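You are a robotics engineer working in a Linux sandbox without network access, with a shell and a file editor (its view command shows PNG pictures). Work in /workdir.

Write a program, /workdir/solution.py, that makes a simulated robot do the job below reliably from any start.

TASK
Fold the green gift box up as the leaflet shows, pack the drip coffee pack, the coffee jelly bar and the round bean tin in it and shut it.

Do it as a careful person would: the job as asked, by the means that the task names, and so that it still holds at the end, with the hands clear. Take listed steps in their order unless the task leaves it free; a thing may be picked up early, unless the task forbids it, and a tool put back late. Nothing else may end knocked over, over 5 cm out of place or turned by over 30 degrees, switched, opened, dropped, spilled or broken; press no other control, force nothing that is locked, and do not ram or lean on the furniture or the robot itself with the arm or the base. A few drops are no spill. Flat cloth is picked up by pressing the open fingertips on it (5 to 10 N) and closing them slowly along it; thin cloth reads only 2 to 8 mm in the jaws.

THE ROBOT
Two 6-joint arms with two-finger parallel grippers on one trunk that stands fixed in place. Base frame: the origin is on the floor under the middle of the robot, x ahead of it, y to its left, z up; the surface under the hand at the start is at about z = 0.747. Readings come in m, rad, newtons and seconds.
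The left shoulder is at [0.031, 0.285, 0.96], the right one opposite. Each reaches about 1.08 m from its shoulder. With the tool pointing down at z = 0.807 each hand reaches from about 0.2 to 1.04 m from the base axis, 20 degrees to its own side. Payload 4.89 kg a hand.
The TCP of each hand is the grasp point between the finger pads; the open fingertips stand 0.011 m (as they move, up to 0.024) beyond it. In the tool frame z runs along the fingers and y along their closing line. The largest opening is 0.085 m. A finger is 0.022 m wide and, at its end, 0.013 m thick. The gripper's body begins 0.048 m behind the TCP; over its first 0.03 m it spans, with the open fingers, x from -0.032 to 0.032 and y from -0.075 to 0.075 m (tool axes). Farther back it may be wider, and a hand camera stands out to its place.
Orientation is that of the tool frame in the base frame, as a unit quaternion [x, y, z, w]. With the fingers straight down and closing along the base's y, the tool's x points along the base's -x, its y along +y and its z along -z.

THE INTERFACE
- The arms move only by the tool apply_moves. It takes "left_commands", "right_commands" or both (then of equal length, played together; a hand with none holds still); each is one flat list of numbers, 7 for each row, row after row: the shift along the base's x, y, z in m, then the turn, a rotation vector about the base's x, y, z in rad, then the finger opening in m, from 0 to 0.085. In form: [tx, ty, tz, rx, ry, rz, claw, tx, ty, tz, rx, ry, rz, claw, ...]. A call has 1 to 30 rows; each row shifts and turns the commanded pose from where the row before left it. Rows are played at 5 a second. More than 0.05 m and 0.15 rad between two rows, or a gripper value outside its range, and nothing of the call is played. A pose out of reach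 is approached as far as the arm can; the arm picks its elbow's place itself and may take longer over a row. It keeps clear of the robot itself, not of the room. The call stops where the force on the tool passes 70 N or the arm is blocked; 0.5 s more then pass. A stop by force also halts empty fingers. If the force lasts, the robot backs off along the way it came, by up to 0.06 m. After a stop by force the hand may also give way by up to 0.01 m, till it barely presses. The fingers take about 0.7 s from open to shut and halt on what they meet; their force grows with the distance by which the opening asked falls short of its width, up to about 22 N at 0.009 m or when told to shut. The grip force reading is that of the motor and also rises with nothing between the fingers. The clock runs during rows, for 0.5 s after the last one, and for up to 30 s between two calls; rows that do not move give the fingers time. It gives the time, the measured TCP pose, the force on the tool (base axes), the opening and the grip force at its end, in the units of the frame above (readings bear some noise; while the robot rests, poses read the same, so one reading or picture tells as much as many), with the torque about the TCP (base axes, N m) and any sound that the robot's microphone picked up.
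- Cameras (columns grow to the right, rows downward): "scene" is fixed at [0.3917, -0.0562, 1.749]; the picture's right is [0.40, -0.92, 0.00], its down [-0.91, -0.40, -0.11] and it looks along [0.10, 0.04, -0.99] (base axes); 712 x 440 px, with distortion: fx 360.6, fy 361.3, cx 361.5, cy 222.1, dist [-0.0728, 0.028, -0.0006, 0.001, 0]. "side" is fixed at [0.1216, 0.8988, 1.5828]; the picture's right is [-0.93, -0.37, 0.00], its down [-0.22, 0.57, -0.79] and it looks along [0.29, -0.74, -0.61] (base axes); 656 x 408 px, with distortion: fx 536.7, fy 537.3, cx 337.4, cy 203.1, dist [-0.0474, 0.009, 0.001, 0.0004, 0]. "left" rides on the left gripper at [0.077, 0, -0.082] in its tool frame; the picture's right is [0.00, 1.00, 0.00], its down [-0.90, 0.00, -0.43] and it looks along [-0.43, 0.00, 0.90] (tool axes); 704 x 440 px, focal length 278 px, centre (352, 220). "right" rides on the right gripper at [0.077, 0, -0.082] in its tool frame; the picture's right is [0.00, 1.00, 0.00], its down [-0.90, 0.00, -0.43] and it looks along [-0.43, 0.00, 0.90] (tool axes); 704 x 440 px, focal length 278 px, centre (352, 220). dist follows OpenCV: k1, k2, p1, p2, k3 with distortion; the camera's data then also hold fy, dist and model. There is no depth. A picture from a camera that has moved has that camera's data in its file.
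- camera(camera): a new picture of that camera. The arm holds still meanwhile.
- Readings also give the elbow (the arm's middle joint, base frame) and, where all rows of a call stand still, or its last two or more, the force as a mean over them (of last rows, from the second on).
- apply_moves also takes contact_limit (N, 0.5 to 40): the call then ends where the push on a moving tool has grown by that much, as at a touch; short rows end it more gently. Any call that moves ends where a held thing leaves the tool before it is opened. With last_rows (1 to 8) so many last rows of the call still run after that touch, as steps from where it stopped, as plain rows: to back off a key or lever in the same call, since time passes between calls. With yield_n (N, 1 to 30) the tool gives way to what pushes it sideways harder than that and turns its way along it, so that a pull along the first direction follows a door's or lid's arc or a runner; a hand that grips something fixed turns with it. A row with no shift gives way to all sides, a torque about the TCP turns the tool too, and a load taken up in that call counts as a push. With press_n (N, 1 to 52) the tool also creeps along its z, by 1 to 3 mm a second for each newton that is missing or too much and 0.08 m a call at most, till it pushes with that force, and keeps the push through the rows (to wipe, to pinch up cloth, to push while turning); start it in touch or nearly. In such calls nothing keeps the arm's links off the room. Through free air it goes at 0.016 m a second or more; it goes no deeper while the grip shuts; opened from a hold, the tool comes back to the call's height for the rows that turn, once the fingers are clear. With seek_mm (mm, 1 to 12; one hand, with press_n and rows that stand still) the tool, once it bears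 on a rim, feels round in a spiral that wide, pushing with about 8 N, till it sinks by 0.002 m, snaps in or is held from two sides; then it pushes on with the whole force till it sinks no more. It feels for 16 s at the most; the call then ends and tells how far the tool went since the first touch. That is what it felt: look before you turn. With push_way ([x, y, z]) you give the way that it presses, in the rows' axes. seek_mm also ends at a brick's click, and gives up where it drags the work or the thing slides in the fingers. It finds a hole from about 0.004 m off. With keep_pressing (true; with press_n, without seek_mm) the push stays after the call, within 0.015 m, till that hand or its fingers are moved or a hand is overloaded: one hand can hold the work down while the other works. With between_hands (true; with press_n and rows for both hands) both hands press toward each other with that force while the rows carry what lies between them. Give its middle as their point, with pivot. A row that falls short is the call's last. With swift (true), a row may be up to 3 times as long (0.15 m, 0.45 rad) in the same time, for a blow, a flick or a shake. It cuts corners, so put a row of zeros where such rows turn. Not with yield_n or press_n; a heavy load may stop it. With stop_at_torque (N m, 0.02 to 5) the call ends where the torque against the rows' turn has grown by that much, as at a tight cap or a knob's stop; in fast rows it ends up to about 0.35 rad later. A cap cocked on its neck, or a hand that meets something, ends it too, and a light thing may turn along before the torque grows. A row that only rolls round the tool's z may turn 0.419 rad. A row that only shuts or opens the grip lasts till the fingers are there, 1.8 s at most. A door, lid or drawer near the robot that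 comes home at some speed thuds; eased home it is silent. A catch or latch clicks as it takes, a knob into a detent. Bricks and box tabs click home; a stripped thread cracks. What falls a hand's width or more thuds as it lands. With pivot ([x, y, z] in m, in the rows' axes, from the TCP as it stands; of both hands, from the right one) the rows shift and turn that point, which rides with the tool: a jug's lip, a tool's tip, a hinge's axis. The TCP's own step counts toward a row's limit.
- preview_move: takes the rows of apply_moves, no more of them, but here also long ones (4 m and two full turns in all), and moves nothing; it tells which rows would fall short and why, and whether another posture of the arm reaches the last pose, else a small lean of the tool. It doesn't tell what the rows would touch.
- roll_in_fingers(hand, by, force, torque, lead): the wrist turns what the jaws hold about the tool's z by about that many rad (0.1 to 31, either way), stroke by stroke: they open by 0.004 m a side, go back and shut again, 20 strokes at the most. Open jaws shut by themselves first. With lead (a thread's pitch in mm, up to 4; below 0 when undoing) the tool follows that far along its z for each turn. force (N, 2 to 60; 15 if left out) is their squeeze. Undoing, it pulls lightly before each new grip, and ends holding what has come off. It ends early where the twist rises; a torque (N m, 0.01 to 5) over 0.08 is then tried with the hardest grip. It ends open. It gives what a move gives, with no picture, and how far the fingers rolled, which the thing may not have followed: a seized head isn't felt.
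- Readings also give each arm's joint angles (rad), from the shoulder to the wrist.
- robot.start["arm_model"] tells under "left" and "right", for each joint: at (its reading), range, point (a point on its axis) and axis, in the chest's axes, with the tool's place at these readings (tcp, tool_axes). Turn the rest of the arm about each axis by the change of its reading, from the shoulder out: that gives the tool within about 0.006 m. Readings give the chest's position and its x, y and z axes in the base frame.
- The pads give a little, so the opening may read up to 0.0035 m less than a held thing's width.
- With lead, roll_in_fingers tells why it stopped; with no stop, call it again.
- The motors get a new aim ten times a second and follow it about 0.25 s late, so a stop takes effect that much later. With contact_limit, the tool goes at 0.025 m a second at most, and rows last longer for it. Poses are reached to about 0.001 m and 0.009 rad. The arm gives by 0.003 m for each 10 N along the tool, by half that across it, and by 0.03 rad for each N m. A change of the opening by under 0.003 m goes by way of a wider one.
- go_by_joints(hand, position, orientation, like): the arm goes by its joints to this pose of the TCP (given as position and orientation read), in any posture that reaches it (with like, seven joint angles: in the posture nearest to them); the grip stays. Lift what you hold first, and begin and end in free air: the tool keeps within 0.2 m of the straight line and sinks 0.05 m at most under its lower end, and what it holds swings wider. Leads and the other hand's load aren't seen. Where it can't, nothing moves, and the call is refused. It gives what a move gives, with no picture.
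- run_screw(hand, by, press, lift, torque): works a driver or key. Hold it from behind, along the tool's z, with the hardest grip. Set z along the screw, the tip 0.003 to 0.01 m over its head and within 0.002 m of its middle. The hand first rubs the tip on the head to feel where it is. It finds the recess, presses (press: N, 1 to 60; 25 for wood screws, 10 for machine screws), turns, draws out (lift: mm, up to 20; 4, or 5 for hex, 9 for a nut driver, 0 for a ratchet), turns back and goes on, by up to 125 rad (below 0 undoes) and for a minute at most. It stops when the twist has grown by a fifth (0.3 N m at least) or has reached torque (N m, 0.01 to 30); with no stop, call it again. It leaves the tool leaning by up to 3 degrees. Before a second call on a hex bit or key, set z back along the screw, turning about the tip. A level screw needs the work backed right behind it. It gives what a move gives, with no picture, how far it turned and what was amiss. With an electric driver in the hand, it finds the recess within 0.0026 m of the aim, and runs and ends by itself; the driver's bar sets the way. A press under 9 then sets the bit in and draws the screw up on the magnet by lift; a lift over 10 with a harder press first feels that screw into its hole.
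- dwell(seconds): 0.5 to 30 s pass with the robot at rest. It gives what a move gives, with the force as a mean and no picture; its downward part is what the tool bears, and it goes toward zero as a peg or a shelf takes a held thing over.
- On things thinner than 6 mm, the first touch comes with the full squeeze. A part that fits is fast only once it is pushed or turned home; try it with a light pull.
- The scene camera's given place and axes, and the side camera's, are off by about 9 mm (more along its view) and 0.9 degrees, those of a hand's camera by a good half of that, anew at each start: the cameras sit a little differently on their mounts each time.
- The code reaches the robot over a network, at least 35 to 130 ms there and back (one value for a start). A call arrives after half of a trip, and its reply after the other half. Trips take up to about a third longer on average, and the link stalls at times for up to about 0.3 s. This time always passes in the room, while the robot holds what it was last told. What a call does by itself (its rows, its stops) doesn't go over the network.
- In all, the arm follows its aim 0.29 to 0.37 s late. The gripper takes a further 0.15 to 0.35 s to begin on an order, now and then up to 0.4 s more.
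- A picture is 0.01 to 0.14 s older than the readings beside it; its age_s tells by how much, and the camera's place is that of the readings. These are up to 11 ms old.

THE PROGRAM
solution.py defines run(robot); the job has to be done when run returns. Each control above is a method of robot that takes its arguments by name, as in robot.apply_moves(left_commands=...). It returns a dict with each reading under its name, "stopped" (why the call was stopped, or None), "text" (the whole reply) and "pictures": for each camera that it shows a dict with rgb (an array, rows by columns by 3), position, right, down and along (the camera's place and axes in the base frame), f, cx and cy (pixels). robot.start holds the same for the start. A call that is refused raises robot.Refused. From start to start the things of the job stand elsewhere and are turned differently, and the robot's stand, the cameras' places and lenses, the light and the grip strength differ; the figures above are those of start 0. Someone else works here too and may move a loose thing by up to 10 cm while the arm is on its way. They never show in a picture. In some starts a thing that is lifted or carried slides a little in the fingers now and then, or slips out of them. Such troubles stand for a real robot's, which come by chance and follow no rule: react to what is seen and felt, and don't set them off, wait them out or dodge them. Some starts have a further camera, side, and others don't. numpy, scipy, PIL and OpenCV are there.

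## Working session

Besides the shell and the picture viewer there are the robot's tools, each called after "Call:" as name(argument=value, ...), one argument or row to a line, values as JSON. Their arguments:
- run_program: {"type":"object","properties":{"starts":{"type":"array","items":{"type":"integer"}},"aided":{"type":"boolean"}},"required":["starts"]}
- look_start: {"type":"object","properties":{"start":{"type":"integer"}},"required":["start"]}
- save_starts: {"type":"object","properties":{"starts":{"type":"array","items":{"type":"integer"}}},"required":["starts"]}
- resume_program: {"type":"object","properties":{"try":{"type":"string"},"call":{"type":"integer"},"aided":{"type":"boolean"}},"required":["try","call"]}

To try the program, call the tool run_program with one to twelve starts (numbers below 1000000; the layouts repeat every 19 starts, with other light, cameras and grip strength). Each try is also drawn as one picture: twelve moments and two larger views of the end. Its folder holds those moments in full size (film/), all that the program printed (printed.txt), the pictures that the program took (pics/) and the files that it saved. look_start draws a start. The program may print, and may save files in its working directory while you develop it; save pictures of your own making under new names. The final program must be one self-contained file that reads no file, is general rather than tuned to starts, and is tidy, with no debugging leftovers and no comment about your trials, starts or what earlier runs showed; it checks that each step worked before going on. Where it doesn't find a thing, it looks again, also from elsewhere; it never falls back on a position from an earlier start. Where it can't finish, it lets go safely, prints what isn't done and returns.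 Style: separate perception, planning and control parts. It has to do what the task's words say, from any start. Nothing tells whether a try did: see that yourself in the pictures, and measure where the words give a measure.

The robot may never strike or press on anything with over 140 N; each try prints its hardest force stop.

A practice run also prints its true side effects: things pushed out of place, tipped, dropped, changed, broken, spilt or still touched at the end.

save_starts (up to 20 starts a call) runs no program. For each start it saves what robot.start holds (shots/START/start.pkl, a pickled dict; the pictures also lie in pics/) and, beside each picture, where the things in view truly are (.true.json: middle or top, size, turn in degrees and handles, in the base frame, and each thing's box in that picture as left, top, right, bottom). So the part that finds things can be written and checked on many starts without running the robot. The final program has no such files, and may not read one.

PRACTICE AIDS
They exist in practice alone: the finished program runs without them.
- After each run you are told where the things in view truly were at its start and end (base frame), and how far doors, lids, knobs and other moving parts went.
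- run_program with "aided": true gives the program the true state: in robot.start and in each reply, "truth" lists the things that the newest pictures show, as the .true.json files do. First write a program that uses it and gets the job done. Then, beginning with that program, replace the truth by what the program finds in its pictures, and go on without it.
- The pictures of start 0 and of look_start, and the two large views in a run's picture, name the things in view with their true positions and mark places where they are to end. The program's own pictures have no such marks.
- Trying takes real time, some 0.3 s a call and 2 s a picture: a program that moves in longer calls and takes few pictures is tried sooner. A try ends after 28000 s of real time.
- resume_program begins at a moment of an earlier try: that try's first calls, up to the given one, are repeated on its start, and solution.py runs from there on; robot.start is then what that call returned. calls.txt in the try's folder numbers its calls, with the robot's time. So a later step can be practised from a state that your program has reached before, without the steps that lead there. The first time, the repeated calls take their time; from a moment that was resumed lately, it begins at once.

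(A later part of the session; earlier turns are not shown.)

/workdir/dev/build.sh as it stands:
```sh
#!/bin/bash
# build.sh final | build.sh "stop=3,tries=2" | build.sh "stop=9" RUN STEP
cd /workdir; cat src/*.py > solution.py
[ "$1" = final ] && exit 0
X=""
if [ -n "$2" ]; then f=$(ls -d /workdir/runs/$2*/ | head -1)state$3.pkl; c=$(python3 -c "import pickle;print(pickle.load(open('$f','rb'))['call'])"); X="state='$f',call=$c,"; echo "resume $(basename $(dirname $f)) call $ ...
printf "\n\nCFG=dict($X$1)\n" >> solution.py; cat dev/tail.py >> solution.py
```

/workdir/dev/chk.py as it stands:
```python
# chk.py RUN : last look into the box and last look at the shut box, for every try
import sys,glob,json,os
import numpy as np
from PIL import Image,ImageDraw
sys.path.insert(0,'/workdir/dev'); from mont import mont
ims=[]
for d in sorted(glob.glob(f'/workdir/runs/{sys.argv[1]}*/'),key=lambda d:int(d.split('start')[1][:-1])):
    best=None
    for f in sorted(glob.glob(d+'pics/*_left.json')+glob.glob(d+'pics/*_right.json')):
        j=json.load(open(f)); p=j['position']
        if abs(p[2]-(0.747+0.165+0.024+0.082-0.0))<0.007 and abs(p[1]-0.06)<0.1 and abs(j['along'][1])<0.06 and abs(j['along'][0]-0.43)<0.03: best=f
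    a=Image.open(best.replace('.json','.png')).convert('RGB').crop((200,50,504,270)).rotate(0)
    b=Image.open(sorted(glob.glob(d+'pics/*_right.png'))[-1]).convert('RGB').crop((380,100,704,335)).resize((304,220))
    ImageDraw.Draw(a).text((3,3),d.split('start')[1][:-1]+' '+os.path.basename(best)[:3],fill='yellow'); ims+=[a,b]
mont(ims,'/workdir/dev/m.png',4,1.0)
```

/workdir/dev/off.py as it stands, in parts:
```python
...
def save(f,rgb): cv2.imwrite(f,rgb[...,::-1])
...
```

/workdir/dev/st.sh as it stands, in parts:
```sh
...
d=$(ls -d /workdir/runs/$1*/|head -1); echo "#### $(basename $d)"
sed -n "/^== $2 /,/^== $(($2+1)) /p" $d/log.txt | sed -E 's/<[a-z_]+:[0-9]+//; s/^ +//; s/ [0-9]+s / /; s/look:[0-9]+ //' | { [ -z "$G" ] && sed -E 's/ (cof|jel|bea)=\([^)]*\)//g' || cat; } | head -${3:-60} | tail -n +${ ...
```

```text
truly, at the start (base frame, m): green gift box middle [0.715, 0.079, 0.748], turned -129.0 degrees; drip coffee pack middle [0.646, 0.267, 0.758], turned -55.0 degrees; green gift box inside top [0.718, 0.076, 0.749], turned -129.0 degrees; coffee jelly bar middle [0.861, 0.333, 0.757], turned -118.0 degrees; round bean tin middle [0.728, -0.373, 0.758], turned -95.0 degrees; green gift box right inner wall middle [0.596, -0.071, 0.748], turned to 0.0 degrees (shut 90.0, open 0.0); green gift box right wall top middle [0.617, -0.045, 0.748], turned to 0.0 degrees (shut 90.0, open 0.0); green gift box right outer wall middle [0.638, -0.018, 0.748], turned to -0.0 degrees (shut 90.0, open 0.0); green gift box right back ear middle [0.712, -0.064, 0.748], turned to 0.0 degrees (shut 90.0, open 0.0); green gift box right front ear middle [0.577, 0.044, 0.748], turned to -0.0 degrees (shut 90.0, open 0.0); green gift box right lid wing middle [0.786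, -0.114, 0.748], turned to 0.0 degrees (shut 90.0, open 0.0); green gift box left front ear middle [0.718, 0.221, 0.748], turned to -0.0 degrees (shut 90.0, open 0.0); green gift box front wall middle [0.646, 0.133, 0.748], turned to 0.0 degrees (shut 90.0, open 0.0); green gift box back wall middle [0.784, 0.024, 0.748], turned to -0.0 degrees (shut 90.0, open 0.0); green gift box left outer wall middle [0.791, 0.175, 0.748], turned to -0.0 degrees (shut 90.0, open 0.0); green gift box left wall top middle [0.813, 0.202, 0.748], turned to 0.0 degrees (shut 90.0, open 0.0)
truly, at the end (base frame, m): green gift box middle [0.643, 0.066, 0.748], turned -92.0 degrees; drip coffee pack middle [0.648, 0.119, 0.76], turned -3.0 degrees; green gift box inside top [0.647, 0.066, 0.749], turned -92.0 degrees; coffee jelly bar middle [0.639, 0.008, 0.759], turned 175.0 degrees; round bean tin middle [0.64, 0.059, 0.76], turned -101.0 degrees; green gift box right wall top middle [0.64, -0.022, 0.812], turned to 87.8 degrees (shut 90.0, open 0.0); green gift box left wall top middle [0.646, 0.155, 0.812], turned to 88.3 degrees (shut 90.0, open 0.0); green gift box right lid wing middle [0.641, -0.016, 0.786], turned to 89.1 degrees (shut 90.0, open 0.0); green gift box right outer wall middle [0.64, -0.025, 0.78], turned to 89.6 degrees (shut 90.0, open 0.0); green gift box left lid wing middle [0.647, 0.149, 0.786], turned to 89.1 degrees (shut 90.0, open 0.0); green gift box left outer wall middle [0.646, 0.157, 0.78], turned to 89.6 degrees (shut 90.0, open 0.0); green gift box right inner wall middle [0.64, -0.019, 0.781], turned to 91.5 degrees (shut 90.0, open 0.0); green gift box right back ear middle [0.671, -0.023, 0.779], turned to 89.5 degrees (shut 90.0, open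 0.0); green gift box left inner wall middle [0.646, 0.152, 0.781], turned to 91.1 degrees (shut 90.0, open 0.0); green gift box left front ear middle [0.614, 0.156, 0.779], turned to 89.5 degrees (shut 90.0, open 0.0); green gift box right front ear middle [0.608, -0.021, 0.779], turned to 89.5 degrees (shut 90.0, open 0.0)
truly, parts that move: green gift box right inner wall turns from 90 (shut) to 0 (open) degrees: 0 at the start, 0 to 92.6 on the way, 91.5 at the end; green gift box right wall top turns from 90 (shut) to 0 (open) degrees: 0 at the start, -0.1 to 103.2 on the way, 87.8 at the end; green gift box right outer wall turns from 90 (shut) to 0 (open) degrees: -0 at the start, -0 to 90.9 on the way, 89.6 at the end; green gift box right back ear turns from 90 (shut) to 0 (open) degrees: 0 at the start, 0 to 140.1 on the way, 89.5 at the end; green gift box right front ear turns from 90 (shut) to 0 (open) degrees: -0 at the start, -0 to 134.5 on the way, 89.5 at the end; green gift box right lid wing turns from 90 (shut) to 0 (open) degrees: 0 at the start, -8.1 to 96.9 on the way, 89.1 at the end; green gift box left front ear turns from 90 (shut) to 0 (open) degrees: -0 at the start, -0 to 132 on the way, 89.5 at the end; green gift box front wall turns from 90 (shut) to 0 (open) degrees: 0 at the start, -26.6 to 135.8 on the way, 88.8 at the end
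The box is folded, packed and shut.

start 337: the program ran to its end; ended at 764 s after 508 calls; force stops 0; side effects: none; picture: runs/085_start337/film.png
truly, at the start (base frame, m): green gift box middle [0.748, -0.01, 0.748], turned -36.0 degrees; drip coffee pack middle [0.669, 0.207, 0.758], turned 22.0 degrees; green gift box inside top [0.75, -0.007, 0.749], turned -36.0 degrees; coffee jelly bar middle [0.822, 0.326, 0.757], turned -119.0 degrees; round bean tin middle [0.707, -0.296, 0.758], turned -104.0 degrees; green gift box left lid wing middle [0.765, 0.194, 0.748], turned to 0.0 degrees (shut 90.0, open 0.0); green gift box left back ear middle [0.707, 0.126, 0.748], turned to 0.0 degrees (shut 90.0, open 0.0); green gift box left inner wall middle [0.593, 0.102, 0.748], turned to -0.0 degrees (shut 90.0, open 0.0); green gift box left front ear middle [0.605, -0.013, 0.748], turned to -0.0 degrees (shut 90.0, open 0.0); green gift box front wall middle [0.696, -0.081, 0.748], turned to 0.0 degrees (shut 90.0, open 0.0); green gift box left wall top middle [0.621, 0.082, 0.748], turned to -0.0 degrees (shut 90.0, open 0.0); green gift box left outer wall middle [0.648, 0.062, 0.748], turned to -0.0 degrees (shut 90.0, open 0.0); green gift box right front ear middle [0.788, -0.147, 0.748], turned to -0.0 degrees (shut 90.0, open 0.0); green gift box lid middle [0.851, 0.131, 0.748], turned to -0.0 degrees (shut 90.0, open 0.0); green gift box tuck flap middle [0.9, 0.198, 0.748], turned to -0.0 degrees (shut 90.0, open 0.0); green gift box back wall middle [0.8, 0.061, 0.748], turned to -0.0 degrees (shut 90.0, open 0.0)
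truly, at the end (base frame, m): green gift box middle [0.644, 0.061, 0.748], turned -89.0 degrees; drip coffee pack middle [0.646, 0.113, 0.76], turned -1.0 degrees; green gift box inside top [0.648, 0.061, 0.749], turned -89.0 degrees; coffee jelly bar middle [0.645, 0.003, 0.759], turned -179.0 degrees; round bean tin middle [0.643, 0.055, 0.76], turned -105.0 degrees; green gift box right wall top middle [0.645, -0.027, 0.812], turned to 88.8 degrees (shut 90.0, open 0.0); green gift box left wall top middle [0.643, 0.15, 0.812], turned to 88.6 degrees (shut 90.0, open 0.0); green gift box right lid wing middle [0.644, -0.022, 0.787], turned to 89.0 degrees (shut 90.0, open 0.0); green gift box right outer wall middle [0.645, -0.03, 0.78], turned to 89.6 degrees (shut 90.0, open 0.0); green gift box left lid wing middle [0.643, 0.144, 0.787], turned to 89.0 degrees (shut 90.0, open 0.0); green gift box left outer wall middle [0.643, 0.152, 0.78], turned to 89.6 degrees (shut 90.0, open 0.0); green gift box right inner wall middle [0.645, -0.025, 0.781], turned to 90.6 degrees (shut 90.0, open 0.0); green gift box right front ear middle [0.613, -0.028, 0.779], turned to 89.5 degrees (shut 90.0, open 0.0); green gift box left inner wall middle [0.643, 0.147, 0.781], turned to 90.8 degrees (shut 90.0, open 0.0); green gift box right back ear middle [0.676, -0.027, 0.778], turned to 89.5 degrees (shut 90.0, open 0.0); green gift box left back ear middle [0.674, 0.15, 0.778], turned to 89.5 degrees (shut 90.0, open 0.0)
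truly, parts that move: green gift box left lid wing turns from 90 (shut) to 0 (open) degrees: 0 at the start, 0 to 94 on the way, 89 at the end; green gift box left back ear turns from 90 (shut) to 0 (open) degrees: 0 at the start, 0 to 137.3 on the way, 89.5 at the end; green gift box left inner wall turns from 90 (shut) to 0 (open) degrees: -0 at the start, -0 to 103.7 on the way, 90.8 at the end; green gift box left front ear turns from 90 (shut) to 0 (open) degrees: -0 at the start, -0 to 134.6 on the way, 89.5 at the end; green gift box front wall turns from 90 (shut) to 0 (open) degrees: 0 at the start, -24 to 136.5 on the way, 89 at the end; green gift box left wall top turns from 90 (shut) to 0 (open) degrees: -0 at the start, -0.2 to 103.7 on the way, 88.6 at the end; green gift box left outer wall turns from 90 (shut) to 0 (open) degrees: -0 at the start, -0.5 to 90.4 on the way, 89.6 at the end; green gift box right front ear turns from 90 (shut) to 0 (open) degrees: -0 at the start, -0 to 134.7 on the way, 89.5 at the end
Trouble: the coffee jelly bar is not in the fingers.
The box is folded, packed and shut.

start 338: the program ran to its end; ended at 772 s after 507 calls; force stops 0; side effects: none; picture: runs/085_start338/film.png
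truly, at the start (base frame, m): green gift box middle [0.583, 0.046, 0.748], turned -78.0 degrees; drip coffee pack middle [0.548, 0.461, 0.758], turned -125.0 degrees; green gift box inside top [0.587, 0.047, 0.749], turned -78.0 degrees; coffee jelly bar middle [0.465, 0.262, 0.757], turned -102.0 degrees; round bean tin middle [0.531, -0.242, 0.758], turned 24.0 degrees; green gift box right front ear middle [0.521, -0.082, 0.748], turned to -0.0 degrees (shut 90.0, open 0.0); green gift box right wall top middle [0.615, -0.108, 0.748], turned to 0.0 degrees (shut 90.0, open 0.0); green gift box right inner wall middle [0.622, -0.141, 0.748], turned to 0.0 degrees (shut 90.0, open 0.0); green gift box right outer wall middle [0.608, -0.074, 0.748], turned to -0.0 degrees (shut 90.0, open 0.0); green gift box front wall middle [0.497, 0.028, 0.748], turned to 0.0 degrees (shut 90.0, open 0.0); green gift box right back ear middle [0.691, -0.047, 0.748], turned to 0.0 degrees (shut 90.0, open 0.0); green gift box left inner wall middle [0.544, 0.233, 0.748], turned to 0.0 degrees (shut 90.0, open 0.0); green gift box left back ear middle [0.645, 0.175, 0.748], turned to 0.0 degrees (shut 90.0, open 0.0); green gift box left lid wing middle [0.734, 0.186, 0.748], turned to 0.0 degrees (shut 90.0, open 0.0); green gift box left wall top middle [0.551, 0.2, 0.748], turned to 0.0 degrees (shut 90.0, open 0.0); green gift box back wall middle [0.669, 0.064, 0.748], turned to -0.0 degrees (shut 90.0, open 0.0)
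truly, at the end (base frame, m): green gift box middle [0.596, 0.07, 0.748], turned -95.0 degrees; drip coffee pack middle [0.602, 0.122, 0.76], turned 175.0 degrees; green gift box inside top [0.6, 0.07, 0.749], turned -95.0 degrees; coffee jelly bar middle [0.591, 0.01, 0.759], turned 173.0 degrees; round bean tin middle [0.59, 0.062, 0.76], turned 23.0 degrees; green gift box right wall top middle [0.588, -0.019, 0.812], turned to 88.5 degrees (shut 90.0, open 0.0); green gift box left wall top middle [0.603, 0.158, 0.812], turned to 88.0 degrees (shut 90.0, open 0.0); green gift box right lid wing middle [0.59, -0.013, 0.788], turned to 89.0 degrees (shut 90.0, open 0.0); green gift box right outer wall middle [0.588, -0.021, 0.78], turned to 89.6 degrees (shut 90.0, open 0.0); green gift box left lid wing middle [0.604, 0.152, 0.788], turned to 89.0 degrees (shut 90.0, open 0.0); green gift box right back ear middle [0.62, -0.021, 0.779], turned to 89.5 degrees (shut 90.0, open 0.0); green gift box left outer wall middle [0.604, 0.161, 0.78], turned to 89.6 degrees (shut 90.0, open 0.0); green gift box right inner wall middle [0.589, -0.016, 0.781], turned to 90.9 degrees (shut 90.0, open 0.0); green gift box left front ear middle [0.571, 0.161, 0.779], turned to 89.5 degrees (shut 90.0, open 0.0); green gift box left inner wall middle [0.603, 0.155, 0.781], turned to 91.3 degrees (shut 90.0, open 0.0); green gift box right front ear middle [0.556, -0.016, 0.779], turned to 89.5 degrees (shut 90.0, open 0.0)
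truly, parts that move: green gift box right front ear turns from 90 (shut) to 0 (open) degrees: -0 at the start, -0 to 133 on the way, 89.5 at the end; green gift box right wall top turns from 90 (shut) to 0 (open) degrees: 0 at the start, 0 to 103.3 on the way, 88.5 at the end; green gift box right inner wall turns from 90 (shut) to 0 (open) degrees: 0 at the start, 0 to 93.3 on the way, 90.9 at the end; green gift box right outer wall turns from 90 (shut) to 0 (open) degrees: -0 at the start, -0.4 to 90.4 on the way, 89.6 at the end; green gift box front wall turns from 90 (shut) to 0 (open) degrees: 0 at the start, -25.2 to 136.1 on the way, 88.3 at the end; green gift box right back ear turns from 90 (shut) to 0 (open) degrees: 0 at the start, 0 to 139.2 on the way, 89.5 at the end; green gift box left inner wall turns from 90 (shut) to 0 (open) degrees: 0 at the start, 0 to 92 on the way, 91.3 at the end; green gift box left back ear turns from 90 (shut) to 0 (open) degrees: 0 at the start, -0.1 to 138.3 on the way, 89.5 at the end
The box is folded, packed and shut.

start 339: the program ran to its end; ended at 810 s after 518 calls; force stops 0; side effects: none; picture: runs/085_start339/film.png
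truly, at the start (base frame, m): green gift box middle [0.596, 0.024, 0.748], turned -112.0 degrees; drip coffee pack middle [0.554, 0.315, 0.758], turned -90.0 degrees; green gift box inside top [0.6, 0.022, 0.749], turned -112.0 degrees; coffee jelly bar middle [0.682, 0.266, 0.758], turned -71.0 degrees; round bean tin middle [0.526, -0.252, 0.758], turned -167.0 degrees; green gift box right back ear middle [0.634, -0.114, 0.748], turned to 0.0 degrees (shut 90.0, open 0.0); green gift box right lid wing middle [0.72, -0.141, 0.748], turned to 0.0 degrees (shut 90.0, open 0.0); green gift box right outer wall middle [0.55, -0.09, 0.748], turned to -0.0 degrees (shut 90.0, open 0.0); green gift box right wall top middle [0.538, -0.122, 0.748], turned to 0.0 degrees (shut 90.0, open 0.0); green gift box right inner wall middle [0.525, -0.154, 0.748], turned to 0.0 degrees (shut 90.0, open 0.0); green gift box left inner wall middle [0.668, 0.201, 0.748], turned to -0.0 degrees (shut 90.0, open 0.0); green gift box back wall middle [0.678, -0.009, 0.748], turned to -0.0 degrees (shut 90.0, open 0.0); green gift box lid middle [0.759, -0.042, 0.748], turned to -0.0 degrees (shut 90.0, open 0.0); green gift box left wall top middle [0.655, 0.17, 0.748], turned to -0.0 degrees (shut 90.0, open 0.0); green gift box right front ear middle [0.474, -0.049, 0.748], turned to -0.0 degrees (shut 90.0, open 0.0); green gift box left front ear middle [0.559, 0.161, 0.748], turned to -0.0 degrees (shut 90.0, open 0.0)
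truly, at the end (base frame, m): green gift box middle [0.599, 0.069, 0.748], turned -93.0 degrees; drip coffee pack middle [0.608, 0.12, 0.76], turned -5.0 degrees; green gift box inside top [0.603, 0.069, 0.749], turned -93.0 degrees; coffee jelly bar middle [0.598, 0.01, 0.759], turned -4.0 degrees; round bean tin middle [0.601, 0.061, 0.76], turned -174.0 degrees; green gift box left wall top middle [0.605, 0.158, 0.812], turned to 87.4 degrees (shut 90.0, open 0.0); green gift box right wall top middle [0.594, -0.019, 0.812], turned to 88.5 degrees (shut 90.0, open 0.0); green gift box left lid wing middle [0.605, 0.152, 0.787], turned to 89.0 degrees (shut 90.0, open 0.0); green gift box right lid wing middle [0.595, -0.014, 0.787], turned to 89.0 degrees (shut 90.0, open 0.0); green gift box left outer wall middle [0.605, 0.16, 0.78], turned to 89.6 degrees (shut 90.0, open 0.0); green gift box right outer wall middle [0.594, -0.022, 0.78], turned to 89.6 degrees (shut 90.0, open 0.0); green gift box left inner wall middle [0.605, 0.155, 0.781], turned to 92.0 degrees (shut 90.0, open 0.0); green gift box left front ear middle [0.573, 0.16, 0.779], turned to 89.5 degrees (shut 90.0, open 0.0); green gift box right inner wall middle [0.594, -0.016, 0.781], turned to 90.9 degrees (shut 90.0, open 0.0); green gift box right back ear middle [0.626, -0.021, 0.779], turned to 89.5 degrees (shut 90.0, open 0.0); green gift box left back ear middle [0.636, 0.156, 0.779], turned to 89.5 degrees (shut 90.0, open 0.0)
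truly, parts that move: green gift box right back ear turns from 90 (shut) to 0 (open) degrees: 0 at the start, -0.3 to 136.9 on the way, 89.5 at the end; green gift box right lid wing turns from 90 (shut) to 0 (open) degrees: 0 at the start, -9.2 to 93.4 on the way, 89 at the end; green gift box right outer wall turns from 90 (shut) to 0 (open) degrees: -0 at the start, -0.4 to 90.1 on the way, 89.6 at the end; green gift box right wall top turns from 90 (shut) to 0 (open) degrees: 0 at the start, -0.5 to 102.1 on the way, 88.5 at the end; green gift box right inner wall turns from 90 (shut) to 0 (open) degrees: 0 at the start, 0 to 97 on the way, 90.9 at the end; green gift box left inner wall turns from 90 (shut) to 0 (open) degrees: -0 at the start, -0 to 92.9 on the way, 92 at the end; green gift box back wall turns from 90 (shut) to 0 (open) degrees: -0 at the start, -0.1 to 89.6 on the way, 89.6 at the end; green gift box lid turns from 90 (shut) to 0 (open) degrees: -0 at the start, -7.1 to 91 on the way, 91 at the end
The box is folded, packed and shut.
```

```bash
cd /workdir
python3 dev/chk.py 085; python3 - <<'EOF'
from PIL import Image
im=Image.open('/workdir/dev/m.png'); im.resize((int(im.width*0.8),int(im.height*0.8))).save('/workdir/dev/m.png')
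EOF
cat dev/off.py | head -40; cat dev/inbox.py | head -40
```

```text
"""offline helpers: exec this; gives the program's namespace + loaders"""
import glob,json,pickle,sys,os
exec(''.join(open(f).read() for f in sorted(glob.glob('/workdir/src/*.py'))))
def rundir(r): return sorted(glob.glob(f'/workdir/runs/{r}*/'))[0]
_maps={}
def picfile(r,n):
    d=rundir(r)
    if d not in _maps:
        cams=[int(l.split()[0]) for l in open(d+'calls.txt') if 'camera' in l]
        files=sorted((f for f in glob.glob(d+'pics/*.png') if not os.path.basename(f).startswith('000')),key=lambda f:int(os.path.basename(f).split('_')[0]))
        _maps[d]=dict(zip(cams[::-1],files[::-1]))
    return _maps[d][n]
def pic(r,n):
    f=picfile(r,n); p=json.load(open(f[:-4]+'.json')); p['rgb']=cv2.imread(f)[...,::-1].copy(); p['name']=f[:-4].split('_')[-1]; return p
def view(r,n,mounts):
    p=pic(r,n); v=View(p['name'],p,np.array(mounts[p['name']])); v.rgb=undist(p); return v
def state(r,i): return pickle.load(open(rundir(r)+f'state{i}.pkl','rb'))
def draw(view,rgb,thing,col=(255,255,0),k=1):
    for f in thing.faces(view.eye): cv2.polylines(rgb,[np.round((view.project(f)+0.5)*k*16-8).astype(np.int32)],True,col,1,cv2.LINE_AA,4)
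def undist(p):
    rgb=p['rgb']
    if p.get('dist') is not None:
        K=np.array([[p['f'],0,p['cx']],[0,p.get('fy',p['f']),p['cy']],[0,0,1.]]); rgb=cv2.undistort(rgb,K,np.array(p['dist'],float))
    return rgb.copy()
def save(f,rgb): cv2.imwrite(f,rgb[...,::-1])
def classes(v):
    im=np.zeros((*v.size,3),np.uint8)
    for n,c in dict(dark=(70,70,70),pale=(255,255,255),wood=(150,110,60),card=(0,160,0),red=(255,0,0),blue=(0,80,255),gold=(255,220,0)).items(): im[v.colours[n]]=c
    return im
# inbox.py RUN... : goods in the box frame at each look into the box, from the pictures alone
exec(open('/workdir/dev/off.py').read())
from multiprocessing import Pool
def load(f,mounts):
    p=json.load(open(f[:-4]+'.json')); p['rgb']=cv2.imread(f)[...,::-1].copy(); n=f[:-4].split('_')[-1]
    return View(n,p,mounts.setdefault(n,np.zeros(6))),p
def one(d):
    files=sorted((f for f in glob.glob(d+'pics/*.png') if not os.path.basename(f).startswith('000')),key=lambda f:int(os.path.basename(f).split('_')[0]))
    mounts={}; n=10 if any('side' in f for f in files[:10]) else 9
    e=Eyes.__new__(Eyes); vs=[load(f,mounts)[0] for f in files[:n]]; e.mounts=mounts; e.calibrate(vs)
    folds={k:90 for k in PANELS if k not in LID_PARTS and k!='floor'}; folds['back']=86
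    out=[d.split('/')[-2]]; box=None
    for i,f in enumerate(files):
        if f[:-4].split('_')[-1] not in HANDS: continue
        j=json.load(open(f[:-4]+'.json')); p=j['position']
        if abs(p[2]-1.018)<0.004 and abs(p[1]-0.06)<0.12 and abs(j['along'][1])<0.08 and abs(j['along'][0]-0.43)<0.03 and i>60:
            k=i-(1 if 'left' in f else 2); views=[load(g,mounts)[0] for g in files[k:k+3]]
            if box is None: box=Box(p[0]+0.077-0.02,p[1],0,folds)
            b,ag,_=fit_box(views,box,())
            if ag<0.55: b,ag,_=fit_box(views,box,(),True)
            box=b; v=[views[i-k]]; s=''
            for kind in GOODS:
                g=find_good(v,kind,around(b,FLOOR_V),False,0.12)
                if g is not None and is_in_box(g,b):
                    l=b.local(g.centre)*1e3; fr=min(b.local(g.faces()[0])[:,0])*1e3
                    s+=f" {kind.name.split()[-2][:3]}({l[0]:.1f},{l[1]:.1f}"+("" if kind.is_round else f",{wrap(g.yaw-b.yaw,180):.0f}|{fr:.0f}")+")"
            if s: out.append(f"  {os.path.basename(f)[:5]}{s}")
    return out
ds=[d for r in sys.argv[1:] for d in sorted(glob.glob(f'/workdir/runs/{r}*/'))]
with Pool(4) as P:
    for o in P.map(one,ds): print('\n'.join(o) if len(ds)<3 else o[0]+o[-2]+' ->'+o[-1])
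```

View /workdir/dev/m.png

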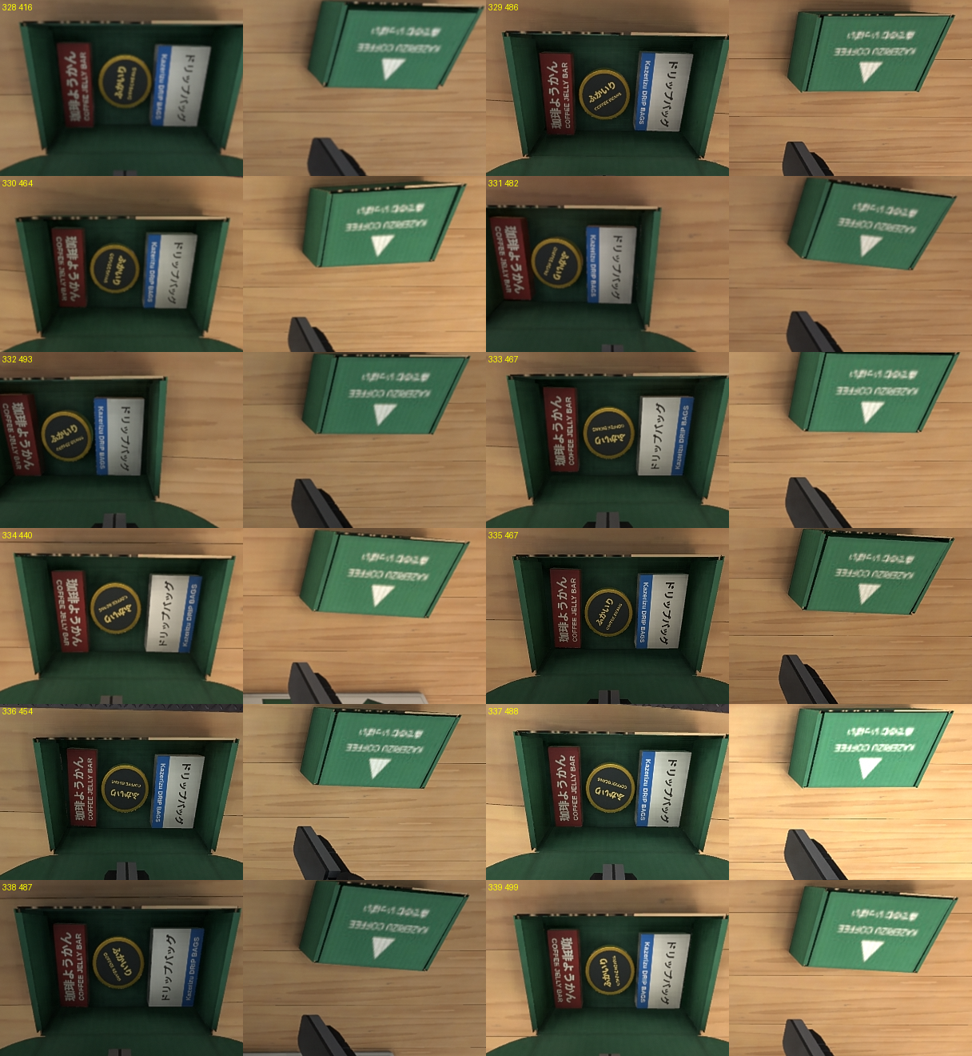

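```bash
cd /workdir; dev/build.sh "tries=4"
```

```text
(no output)
```

Call:
run_program(
  starts=[328,333,334],
  aided=true,
)

```text
start 328: the program ran to its end; ended at 726 s after 471 calls; force stops 0; side effects: none; picture: runs/086_start328/film.png
truly, at the start (base frame, m): green gift box middle [0.719, 0.025, 0.748], turned 125.0 degrees; drip coffee pack middle [0.633, 0.453, 0.758], turned 66.0 degrees; green gift box inside top [0.715, 0.022, 0.749], turned 125.0 degrees; coffee jelly bar middle [0.96, 0.32, 0.757], turned -126.0 degrees; round bean tin middle [0.655, -0.379, 0.758], turned 170.0 degrees; green gift box tuck flap middle [0.508, -0.125, 0.748], turned to -0.0 degrees (shut 90.0, open 0.0); green gift box lid middle [0.576, -0.077, 0.748], turned to -0.0 degrees (shut 90.0, open 0.0); green gift box left lid wing middle [0.637, -0.164, 0.748], turned to 0.0 degrees (shut 90.0, open 0.0); green gift box right lid wing middle [0.514, 0.01, 0.748], turned to 0.0 degrees (shut 90.0, open 0.0); green gift box back wall middle [0.647, -0.026, 0.748], turned to -0.0 degrees (shut 90.0, open 0.0); green gift box left back ear middle [0.714, -0.118, 0.748], turned to 0.0 degrees (shut 90.0, open 0.0); green gift box right back ear middle [0.583, 0.067, 0.748], turned to 0.0 degrees (shut 90.0, open 0.0); green gift box left outer wall middle [0.79, -0.076, 0.748], turned to -0.0 degrees (shut 90.0, open 0.0); green gift box right inner wall middle [0.608, 0.18, 0.748], turned to 0.0 degrees (shut 90.0, open 0.0); green gift box left wall top middle [0.81, -0.104, 0.748], turned to 0.0 degrees (shut 90.0, open 0.0); green gift box right wall top middle [0.628, 0.153, 0.748], turned to 0.0 degrees (shut 90.0, open 0.0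)
truly, at the end (base frame, m): green gift box middle [0.663, 0.073, 0.748], turned -93.0 degrees; drip coffee pack middle [0.668, 0.124, 0.76], turned -4.0 degrees; green gift box inside top [0.667, 0.073, 0.749], turned -93.0 degrees; round bean tin middle [0.663, 0.063, 0.76], turned 167.0 degrees; green gift box right wall top middle [0.658, -0.015, 0.812], turned to 88.8 degrees (shut 90.0, open 0.0); green gift box left wall top middle [0.668, 0.162, 0.812], turned to 88.6 degrees (shut 90.0, open 0.0); green gift box right lid wing middle [0.657, -0.009, 0.787], turned to 89.1 degrees (shut 90.0, open 0.0); green gift box right outer wall middle [0.657, -0.017, 0.78], turned to 89.6 degrees (shut 90.0, open 0.0); green gift box right inner wall middle [0.658, -0.012, 0.781], turned to 90.6 degrees (shut 90.0, open 0.0); green gift box left lid wing middle [0.667, 0.156, 0.787], turned to 89.1 degrees (shut 90.0, open 0.0); green gift box right back ear middle [0.688, -0.017, 0.778], turned to 89.5 degrees (shut 90.0, open 0.0); green gift box left outer wall middle [0.668, 0.164, 0.78], turned to 89.6 degrees (shut 90.0, open 0.0); green gift box right front ear middle [0.626, -0.013, 0.779], turned to 89.5 degrees (shut 90.0, open 0.0); green gift box left inner wall middle [0.668, 0.159, 0.781], turned to 90.7 degrees (shut 90.0, open 0.0); green gift box left front ear middle [0.637, 0.164, 0.779], turned to 89.5 degrees (shut 90.0, open 0.0); green gift box left back ear middle [0.699, 0.16, 0.778], turned to 89.5 degrees (shut 90.0, open 0.0)
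truly, parts that move: green gift box tuck flap turns from 90 (shut) to 0 (open) degrees: -0 at the start, -0 to 137.7 on the way, 90 at the end; green gift box lid turns from 90 (shut) to 0 (open) degrees: -0 at the start, -7.2 to 89.7 on the way, 89.7 at the end; green gift box left lid wing turns from 90 (shut) to 0 (open) degrees: 0 at the start, 0 to 93.2 on the way, 89.1 at the end; green gift box right lid wing turns from 90 (shut) to 0 (open) degrees: 0 at the start, -8.3 to 96 on the way, 89.1 at the end; green gift box back wall turns from 90 (shut) to 0 (open) degrees: -0 at the start, -0 to 91.2 on the way, 91.2 at the end; green gift box left back ear turns from 90 (shut) to 0 (open) degrees: 0 at the start, 0 to 140.7 on the way, 89.5 at the end; green gift box right back ear turns from 90 (shut) to 0 (open) degrees: 0 at the start, 0 to 143.3 on the way, 89.5 at the end; green gift box left outer wall turns from 90 (shut) to 0 (open) degrees: -0 at the start, -0.5 to 91.1 on the way, 89.6 at the end
END

start 333: the program ran to its end; ended at 743 s after 482 calls; force stops 0; side effects: none; picture: runs/086_start333/film.png
truly, at the start (base frame, m): green gift box middle [0.677, -0.052, 0.748], turned -98.0 degrees; drip coffee pack middle [0.665, 0.262, 0.758], turned 97.0 degrees; green gift box inside top [0.681, -0.052, 0.749], turned -98.0 degrees; coffee jelly bar middle [0.722, 0.346, 0.757], turned -180.0 degrees; round bean tin middle [0.62, -0.37, 0.758], turned -73.0 degrees; green gift box right front ear middle [0.575, -0.151, 0.748], turned to -0.0 degrees (shut 90.0, open 0.0); green gift box right outer wall middle [0.659, -0.173, 0.748], turned to -0.0 degrees (shut 90.0, open 0.0); green gift box right wall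 top middle [0.654, -0.207, 0.748], turned to 0.0 degrees (shut 90.0, open 0.0); green gift box front wall middle [0.59, -0.039, 0.748], turned to 0.0 degrees (shut 90.0, open 0.0); green gift box right inner wall middle [0.649, -0.241, 0.748], turned to 0.0 degrees (shut 90.0, open 0.0); green gift box right back ear middle [0.746, -0.176, 0.748], turned to 0.0 degrees (shut 90.0, open 0.0); green gift box left inner wall middle [0.705, 0.137, 0.748], turned to 0.0 degrees (shut 90.0, open 0.0); green gift box left front ear middle [0.608, 0.073, 0.748], turned to -0.0 degrees (shut 90.0, open 0.0); green gift box left wall top middle [0.7, 0.104, 0.748], turned to 0.0 degrees (shut 90.0, open 0.0); green gift box back wall middle [0.764, -0.065, 0.748], turned to -0.0 degrees (shut 90.0, open 0.0); green gift box left outer wall middle [0.695, 0.07, 0.748], turned to -0.0 degrees (shut 90.0, open 0.0)
truly, at the end (base frame, m): green gift box middle [0.656, 0.073, 0.748], turned -92.0 degrees; round bean tin middle [0.658, 0.066, 0.76], turned -80.0 degrees; green gift box left wall top middle [0.659, 0.161, 0.812], turned to 88.7 degrees (shut 90.0, open 0.0); green gift box right wall top middle [0.653, -0.016, 0.812], turned to 88.3 degrees (shut 90.0, open 0.0); green gift box left lid wing middle [0.661, 0.155, 0.787], turned to 89.0 degrees (shut 90.0, open 0.0); green gift box left outer wall middle [0.659, 0.164, 0.78], turned to 89.6 degrees (shut 90.0, open 0.0); green gift box right lid wing middle [0.655, -0.01, 0.787], turned to 89.0 degrees (shut 90.0, open 0.0); green gift box left inner wall middle [0.659, 0.159, 0.781], turned to 90.7 degrees (shut 90.0, open 0.0); green gift box right outer wall middle [0.653, -0.018, 0.78], turned to 89.6 degrees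 (shut 90.0, open 0.0); green gift box left front ear middle [0.627, 0.162, 0.779], turned to 89.5 degrees (shut 90.0, open 0.0); green gift box right inner wall middle [0.653, -0.013, 0.781], turned to 91.0 degrees (shut 90.0, open 0.0); green gift box right front ear middle [0.621, -0.015, 0.779], turned to 89.5 degrees (shut 90.0, open 0.0); green gift box lid middle [0.659, 0.073, 0.811], turned to 92.0 degrees (shut 90.0, open 0.0); green gift box tuck flap middle [0.603, 0.074, 0.782], turned to 87.3 degrees (shut 90.0, open 0.0); green gift box front wall middle [0.599, 0.075, 0.78], turned to 88.9 degrees (shut 90.0, open 0.0); green gift box back wall middle [0.713, 0.071, 0.78], turned to 88.6 degrees (shut 90.0, open 0.0)
truly, parts that move: green gift box right front ear turns from 90 (shut) to 0 (open) degrees: -0 at the start, -0 to 135.7 on the way, 89.5 at the end; green gift box right outer wall turns from 90 (shut) to 0 (open) degrees: -0 at the start, -0 to 91 on the way, 89.6 at the end; green gift box right wall top turns from 90 (shut) to 0 (open) degrees: 0 at the start, 0 to 100.4 on the way, 88.3 at the end; green gift box front wall turns from 90 (shut) to 0 (open) degrees: 0 at the start, -26.1 to 136.5 on the way, 88.9 at the end; green gift box right inner wall turns from 90 (shut) to 0 (open) degrees: 0 at the start, 0 to 97 on the way, 91 at the end; green gift box right back ear turns from 90 (shut) to 0 (open) degrees: 0 at the start, 0 to 138.2 on the way, 89.5 at the end; green gift box left inner wall turns from 90 (shut) to 0 (open) degrees: 0 at the start, 0 to 106.8 on the way, 90.7 at the end; green gift box left front ear turns from 90 (shut) to 0 (open) degrees: -0 at the start, -0.3 to 134 on the way, 89.5 at the end
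END

start 334: the program ran to its end; ended at 745 s after 453 calls; force stops 0; side effects: none; picture: runs/086_start334/film.png
truly, at the start (base frame, m): green gift box middle [0.502, 0.049, 0.748], turned -98.0 degrees; drip coffee pack middle [0.675, 0.519, 0.758], turned 150.0 degrees; green gift box inside top [0.506, 0.048, 0.749], turned -98.0 degrees; coffee jelly bar middle [0.648, 0.375, 0.757], turned -29.0 degrees; round bean tin middle [0.498, -0.275, 0.758], turned -62.0 degrees; green gift box right back ear middle [0.572, -0.075, 0.748], turned to 0.0 degrees (shut 90.0, open 0.0); green gift box right lid wing middle [0.662, -0.08, 0.748], turned to 0.0 degrees (shut 90.0, open 0.0); green gift box right wall top middle [0.481, -0.107, 0.748], turned to 0.0 degrees (shut 90.0, open 0.0); green gift box right outer wall middle [0.485, -0.073, 0.748], turned to -0.0 degrees (shut 90.0, open 0.0); green gift box right inner wall middle [0.476, -0.14, 0.748], turned to 0.0 degrees (shut 90.0, open 0.0); green gift box left inner wall middle [0.527, 0.238, 0.748], turned to 0.0 degrees (shut 90.0, open 0.0); green gift box lid middle [0.675, 0.026, 0.748], turned to -0.0 degrees (shut 90.0, open 0.0); green gift box back wall middle [0.589, 0.037, 0.748], turned to -0.0 degrees (shut 90.0, open 0.0); green gift box left wall top middle [0.523, 0.205, 0.748], turned to 0.0 degrees (shut 90.0, open 0.0); green gift box tuck flap middle [0.758, 0.014, 0.748], turned to -0.0 degrees (shut 90.0, open 0.0); green gift box left outer wall middle [0.518, 0.171, 0.748], turned to -0.0 degrees (shut 90.0, open 0.0)
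truly, at the end (base frame, m): green gift box middle [0.601, 0.071, 0.748], turned -92.0 degrees; drip coffee pack middle [0.606, 0.122, 0.76], turned 177.0 degrees; green gift box inside top [0.605, 0.071, 0.749], turned -92.0 degrees; coffee jelly bar middle [0.602, 0.014, 0.759], turned -2.0 degrees; round bean tin middle [0.6, 0.061, 0.76], turned -64.0 degrees; green gift box left wall top middle [0.603, 0.16, 0.812], turned to 88.4 degrees (shut 90.0, open 0.0); green gift box right wall top middle [0.598, -0.018, 0.812], turned to 88.6 degrees (shut 90.0, open 0.0); green gift box left lid wing middle [0.604, 0.154, 0.788], turned to 89.0 degrees (shut 90.0, open 0.0); green gift box right lid wing middle [0.599, -0.012, 0.788], turned to 89.0 degrees (shut 90.0, open 0.0); green gift box left outer wall middle [0.603, 0.162, 0.78], turned to 89.6 degrees (shut 90.0, open 0.0); green gift box right outer wall middle [0.598, -0.02, 0.78], turned to 89.6 degrees (shut 90.0, open 0.0); green gift box left inner wall middle [0.603, 0.157, 0.781], turned to 90.9 degrees (shut 90.0, open 0.0); green gift box left front ear middle [0.572, 0.16, 0.779], turned to 89.5 degrees (shut 90.0, open 0.0); green gift box right inner wall middle [0.598, -0.015, 0.781], turned to 90.7 degrees (shut 90.0, open 0.0); green gift box left back ear middle [0.635, 0.158, 0.779], turned to 89.5 degrees (shut 90.0, open 0.0); green gift box right back ear middle [0.63, -0.019, 0.779], turned to 89.5 degrees (shut 90.0, open 0.0)
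truly, parts that move: green gift box right back ear turns from 90 (shut) to 0 (open) degrees: 0 at the start, 0 to 141.9 on the way, 89.5 at the end; green gift box right lid wing turns from 90 (shut) to 0 (open) degrees: 0 at the start, -6.8 to 94.8 on the way, 89 at the end; green gift box right wall top turns from 90 (shut) to 0 (open) degrees: 0 at the start, -0.5 to 102.3 on the way, 88.6 at the end; green gift box right outer wall turns from 90 (shut) to 0 (open) degrees: -0 at the start, -0.4 to 93.5 on the way, 89.6 at the end; green gift box right inner wall turns from 90 (shut) to 0 (open) degrees: 0 at the start, 0 to 94.3 on the way, 90.7 at the end; green gift box left inner wall turns from 90 (shut) to 0 (open) degrees: 0 at the start, 0 to 106.1 on the way, 90.9 at the end; green gift box lid turns from 90 (shut) to 0 (open) degrees: -0 at the start, -6.7 to 91.1 on the way, 91.1 at the end; green gift box back wall turns from 90 (shut) to 0 (open) degrees: -0 at the start, -0.1 to 89.2 on the way, 89.2 at the end
END
```

```bash
cd /workdir; cp dev/final_084.py solution.py; for s in 328 333 334; do echo "## $s"; awk '/^== 10/{p=1} p' runs/086_start$s/log.txt | grep -E "ba=|ABOVE|press_lid|^!!" | sed -E 's/ (cof|jel|bea)=\([^)]*\)//g; s/<[a-z_]+:[0-9]+//; s/ (l|r)(be|fe|w|o|b|i)=[0-9]+//g' | cut -c1-110 | tail -14; done
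```

```text
## 328
LOOK 280 look:1205 ag0.92 d0.3 e(1.5,-1.0,0.1) ba=85/86
!! Trouble: stopped in row 8 (left hand): the held thing left the tool.
  445 666s fold_wings:1697 R[0,0,0]w29.9 ba=91
  468 720s press_lid_home:1753 R[0,0,1]w0.1 
  469 722s press_lid_home:1754 R[0,1,0]w0.1 
  470 723s press_lid_home:1756 R[-1,0,0]w0.1 
  471 725s park:1187 R[0,0,0]w85.3 
ABOVE 0.1 {'tu': 90.0, 'lid': 89.7, 'lw': 89.1, 'rw': 89.1, 'ba': 91.2}
## 333
LOOK 319 look:1205 ag0.87 d0.3 e(3.3,-0.2,-0.1) ba=86/85
  456 683s fold_wings:1697 R[1,0,-1]w30.1 ba=88
  479 738s press_lid_home:1753 R[1,-1,1]w0.1 
  480 740s press_lid_home:1754 R[0,0,0]w0.1 
  481 741s press_lid_home:1756 R[0,0,-1]w0.1 
  482 743s park:1187 R[0,0,0]w85.2 
ABOVE -0.3 {'ba': 88.6, 'lid': 92.0, 'lw': 89.0, 'rw': 89.0, 'tu': 87.3}
## 334
LOOK 279 look:1205 ag0.93 d0.2 e(1.5,-0.2,-0.2) ba=86/86
  418 669s fold_wings:1692 L[0,0,-1]w30.0 ba=89
  450 739s press_lid_home:1753 R[0,0,0]w0.0 
  451 741s press_lid_home:1754 R[0,0,1]w0.0 lid=91 tu=88
  452 742s press_lid_home:1756 R[0,0,1]w0.0 
  453 745s park:1187 R[0,0,-1]w85.5 
ABOVE 0.1 {'rw': 89.0, 'lid': 91.1, 'ba': 89.2, 'tu': 88.4, 'lw': 89.0}
```

```bash
cd /workdir; for s in 328 333 334; do tail -$([ $s = 328 ] && echo 56 || echo 36) runs/085_start$s/calls.txt | awk '{printf "%s:%.0f%s ",$1,$2,substr($4,1,1)}'; echo; ls runs/085_start$s/pics | grep png | tail -20 | tr '\n' ' '; echo; done; awk '/^== 15/{p=1} p' runs/086_start328/log.txt | grep -vE "hardest" | sed -E 's/ (cof|jel|bea)=\([^)]*\)//g; s/<[a-z_]+:[0-9]+//' | cut -c1-100
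```

```text
382:582a 383:583a 384:584a 385:584c 386:584c 387:584c 388:588a 389:592a 390:592c 391:593c 392:593c 393:595a 394:596a 395:600a 396:602a 397:605a 398:614d 399:616a 400:617a 401:618a 402:620a 403:620c 404:620c 405:620c 406:625a 407:627a 408:629a 409:631a 410:632a 411:634a 412:634c 413:634c 414:634c 415:639a 416:642a 417:649d 418:650a 419:652a 420:654a 421:657a 422:658c 423:658c 424:658c 425:665a 426:667a 427:675d 428:676a 429:679a 430:683d 431:683c 432:683c 433:683c 434:687a 435:689a 436:690a 437:692a 
406_left.png 407_right.png 414_scene.png 415_left.png 416_right.png 419_scene.png 420_left.png 421_right.png 432_scene.png 433_left.png 434_right.png 441_scene.png 442_left.png 443_right.png 451_scene.png 452_left.png 453_right.png 460_scene.png 461_left.png 462_right.png 
472:725a 473:725c 474:725c 475:725c 476:733a 477:734a 478:743d 479:744a 480:747a 481:751d 482:751c 483:751c 484:751c 485:755a 486:757a 487:758a 488:760a 489:761a 490:762c 491:762c 492:762c 493:768a 494:769a 495:771a 496:773a 497:781d 498:782a 499:786a 500:789d 501:789c 502:789c 503:790c 504:794a 505:796a 506:797a 507:799a 
471_left.png 472_right.png 483_scene.png 484_left.png 485_right.png 492_scene.png 493_left.png 494_right.png 502_scene.png 503_left.png 504_right.png 511_scene.png 512_left.png 513_right.png 519_scene.png 520_left.png 521_right.png 530_scene.png 531_left.png 532_right.png 
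443:713a 444:713c 445:714c 446:714c 447:722a 448:723a 449:732d 450:733a 451:736a 452:740d 453:740c 454:740c 455:740c 456:744a 457:746a 458:748a 459:750a 460:751a 461:751c 462:751c 463:752c 464:757a 465:759a 466:761a 467:762a 468:770d 469:772a 470:775a 471:778d 472:779c 473:779c 474:779c 475:783a 476:785a 477:786a 478:788a 
444_left.png 445_right.png 456_scene.png 457_left.png 458_right.png 465_scene.png 466_left.png 467_right.png 475_scene.png 476_left.png 477_right.png 484_scene.png 485_left.png 486_right.png 492_scene.png 493_left.png 494_right.png 503_scene.png 504_left.png 505_right.png 
== 15 fold the lid's wings and tuck flap call 422 real 893s
  423 624s close_in:1215 L[0,0,1]w40.3 R[0,0,1]w39.5 
LOOK 426 look:1205 ag0.93 d0.3 e(1.1,-1.2,-0.0) lb=96/89 lfe=83/90
  427 627s fold_wings:1677 L[0,0,1]w40.3 R[0,-1,0]w39.5 
  428 628s fold_wings:1682 L[0,0,0]w5.2 R[0,0,-2]w5.7 
  429 633s fold_wings:1684 L[0,1,0]w5.2 R[-1,-1,0]w5.0 x=656 y=70 lid=2 lw=91 rw=95
  430 634s fold_wings:1685 L[1,3,0]w1.9 R[0,-2,-1]w2.1 lw=93
  431 638s fold_wings:1688 L[-2,3,4]w1.9 R[-2,-2,2]w2.1 x=658 y=72 rw=93
  432 646s fold_wings:1689 
  433 649s fold_wings:1691 L[0,-1,0]w1.9 R[-1,0,0]w2.1 x=660 lid=35
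  434 651s fold_wings:1692 L[0,-1,0]w29.9 y=70 lw=87
  435 652s fold_wings:1692 L[0,-1,0]w29.9 
  436 654s fold_wings:1692 L[0,0,0]w29.9
LOOK 439 look:1205 ag0.95 d0.2 e(1.1,-0.6,-0.8) lb=96/89
  440 659s clamp_lid:1705 L[0,0,-1]w85.3 
  441 660s clamp_lid:1706 L[1,-1,1]w85.3 x=662
  442 662s clamp_lid:1707 L[0,0,0]w57.4 x=664 yaw=-2 lw=89 rw=91
  443 664s fold_wings:1697 R[0,0,0]w29.9 rw=87
  444 664s fold_wings:1697 R[0,-1,0]w29.9 y=72
  445 666s fold_wings:1697 R[0,0,0]w29.9 ba=91
LOOK 448 look:1205 ag0.88 d0.2 e(0.3,-1.2,0.1) rw=90/87 lb=96/89
  449 672s fold_tuck:1716 R[0,0,0]w49.8 x=662
  450 675s fold_tuck:1718 R[-1,0,2]w49.8 tu=137
  451 682s fold_tuck:1720  
  452 683s fold_tuck:1721 R[0,1,0]w49.8 yaw=-4 tu=96
  453 685s fold_tuck:1723 L[0,0,0]w72.6 lw=87
  454 687s fold_tuck:1724 L[-1,0,0]w72.6 
  455 691s park:1187 L[0,0,0]w85.3 
LOOK 458 look:1205 ag0.93 d0.2 e(1.8,-0.4,-0.2) lb=96/89
== 16 shut the lid call 458 real 1015s
  459 698s shut_lid:1739 R[1,0,2]w44.8 tu=99 lid=78 lw=89 rw=89
  460 700s shut_lid:1739 R[0,0,1]w44.8 tu=90 lid=90
  461 708s shut_lid:1740  
  462 709s shut_lid:1741 R[0,0,0]w44.8 
  463 712s park:1187 L[0,0,-1]w85.3 R[0,0,0]w84.9 
  464 716s shut_lid:1743  
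LOOK 467 look:1205 ag0.98 d0.2 e(1.5,-0.5,-0.5) tu=86/90 lid=92/90 lw=88/89 rw=80/89 lb=96/89
  468 720s press_lid_home:1753 R[0,0,1]w0.1 
  469 722s press_lid_home:1754 R[0,1,0]w0.1 
  470 723s press_lid_home:1756 R[-1,0,0]w0.1 
  471 725s park:1187 R[0,0,0]w85.3 
ABOVE 0.1 {'tu': 90.0, 'lid': 89.7, 'lw': 89.1, 'rw': 89.1, 'ba': 91.2}
== end call 471 real 1059s
```

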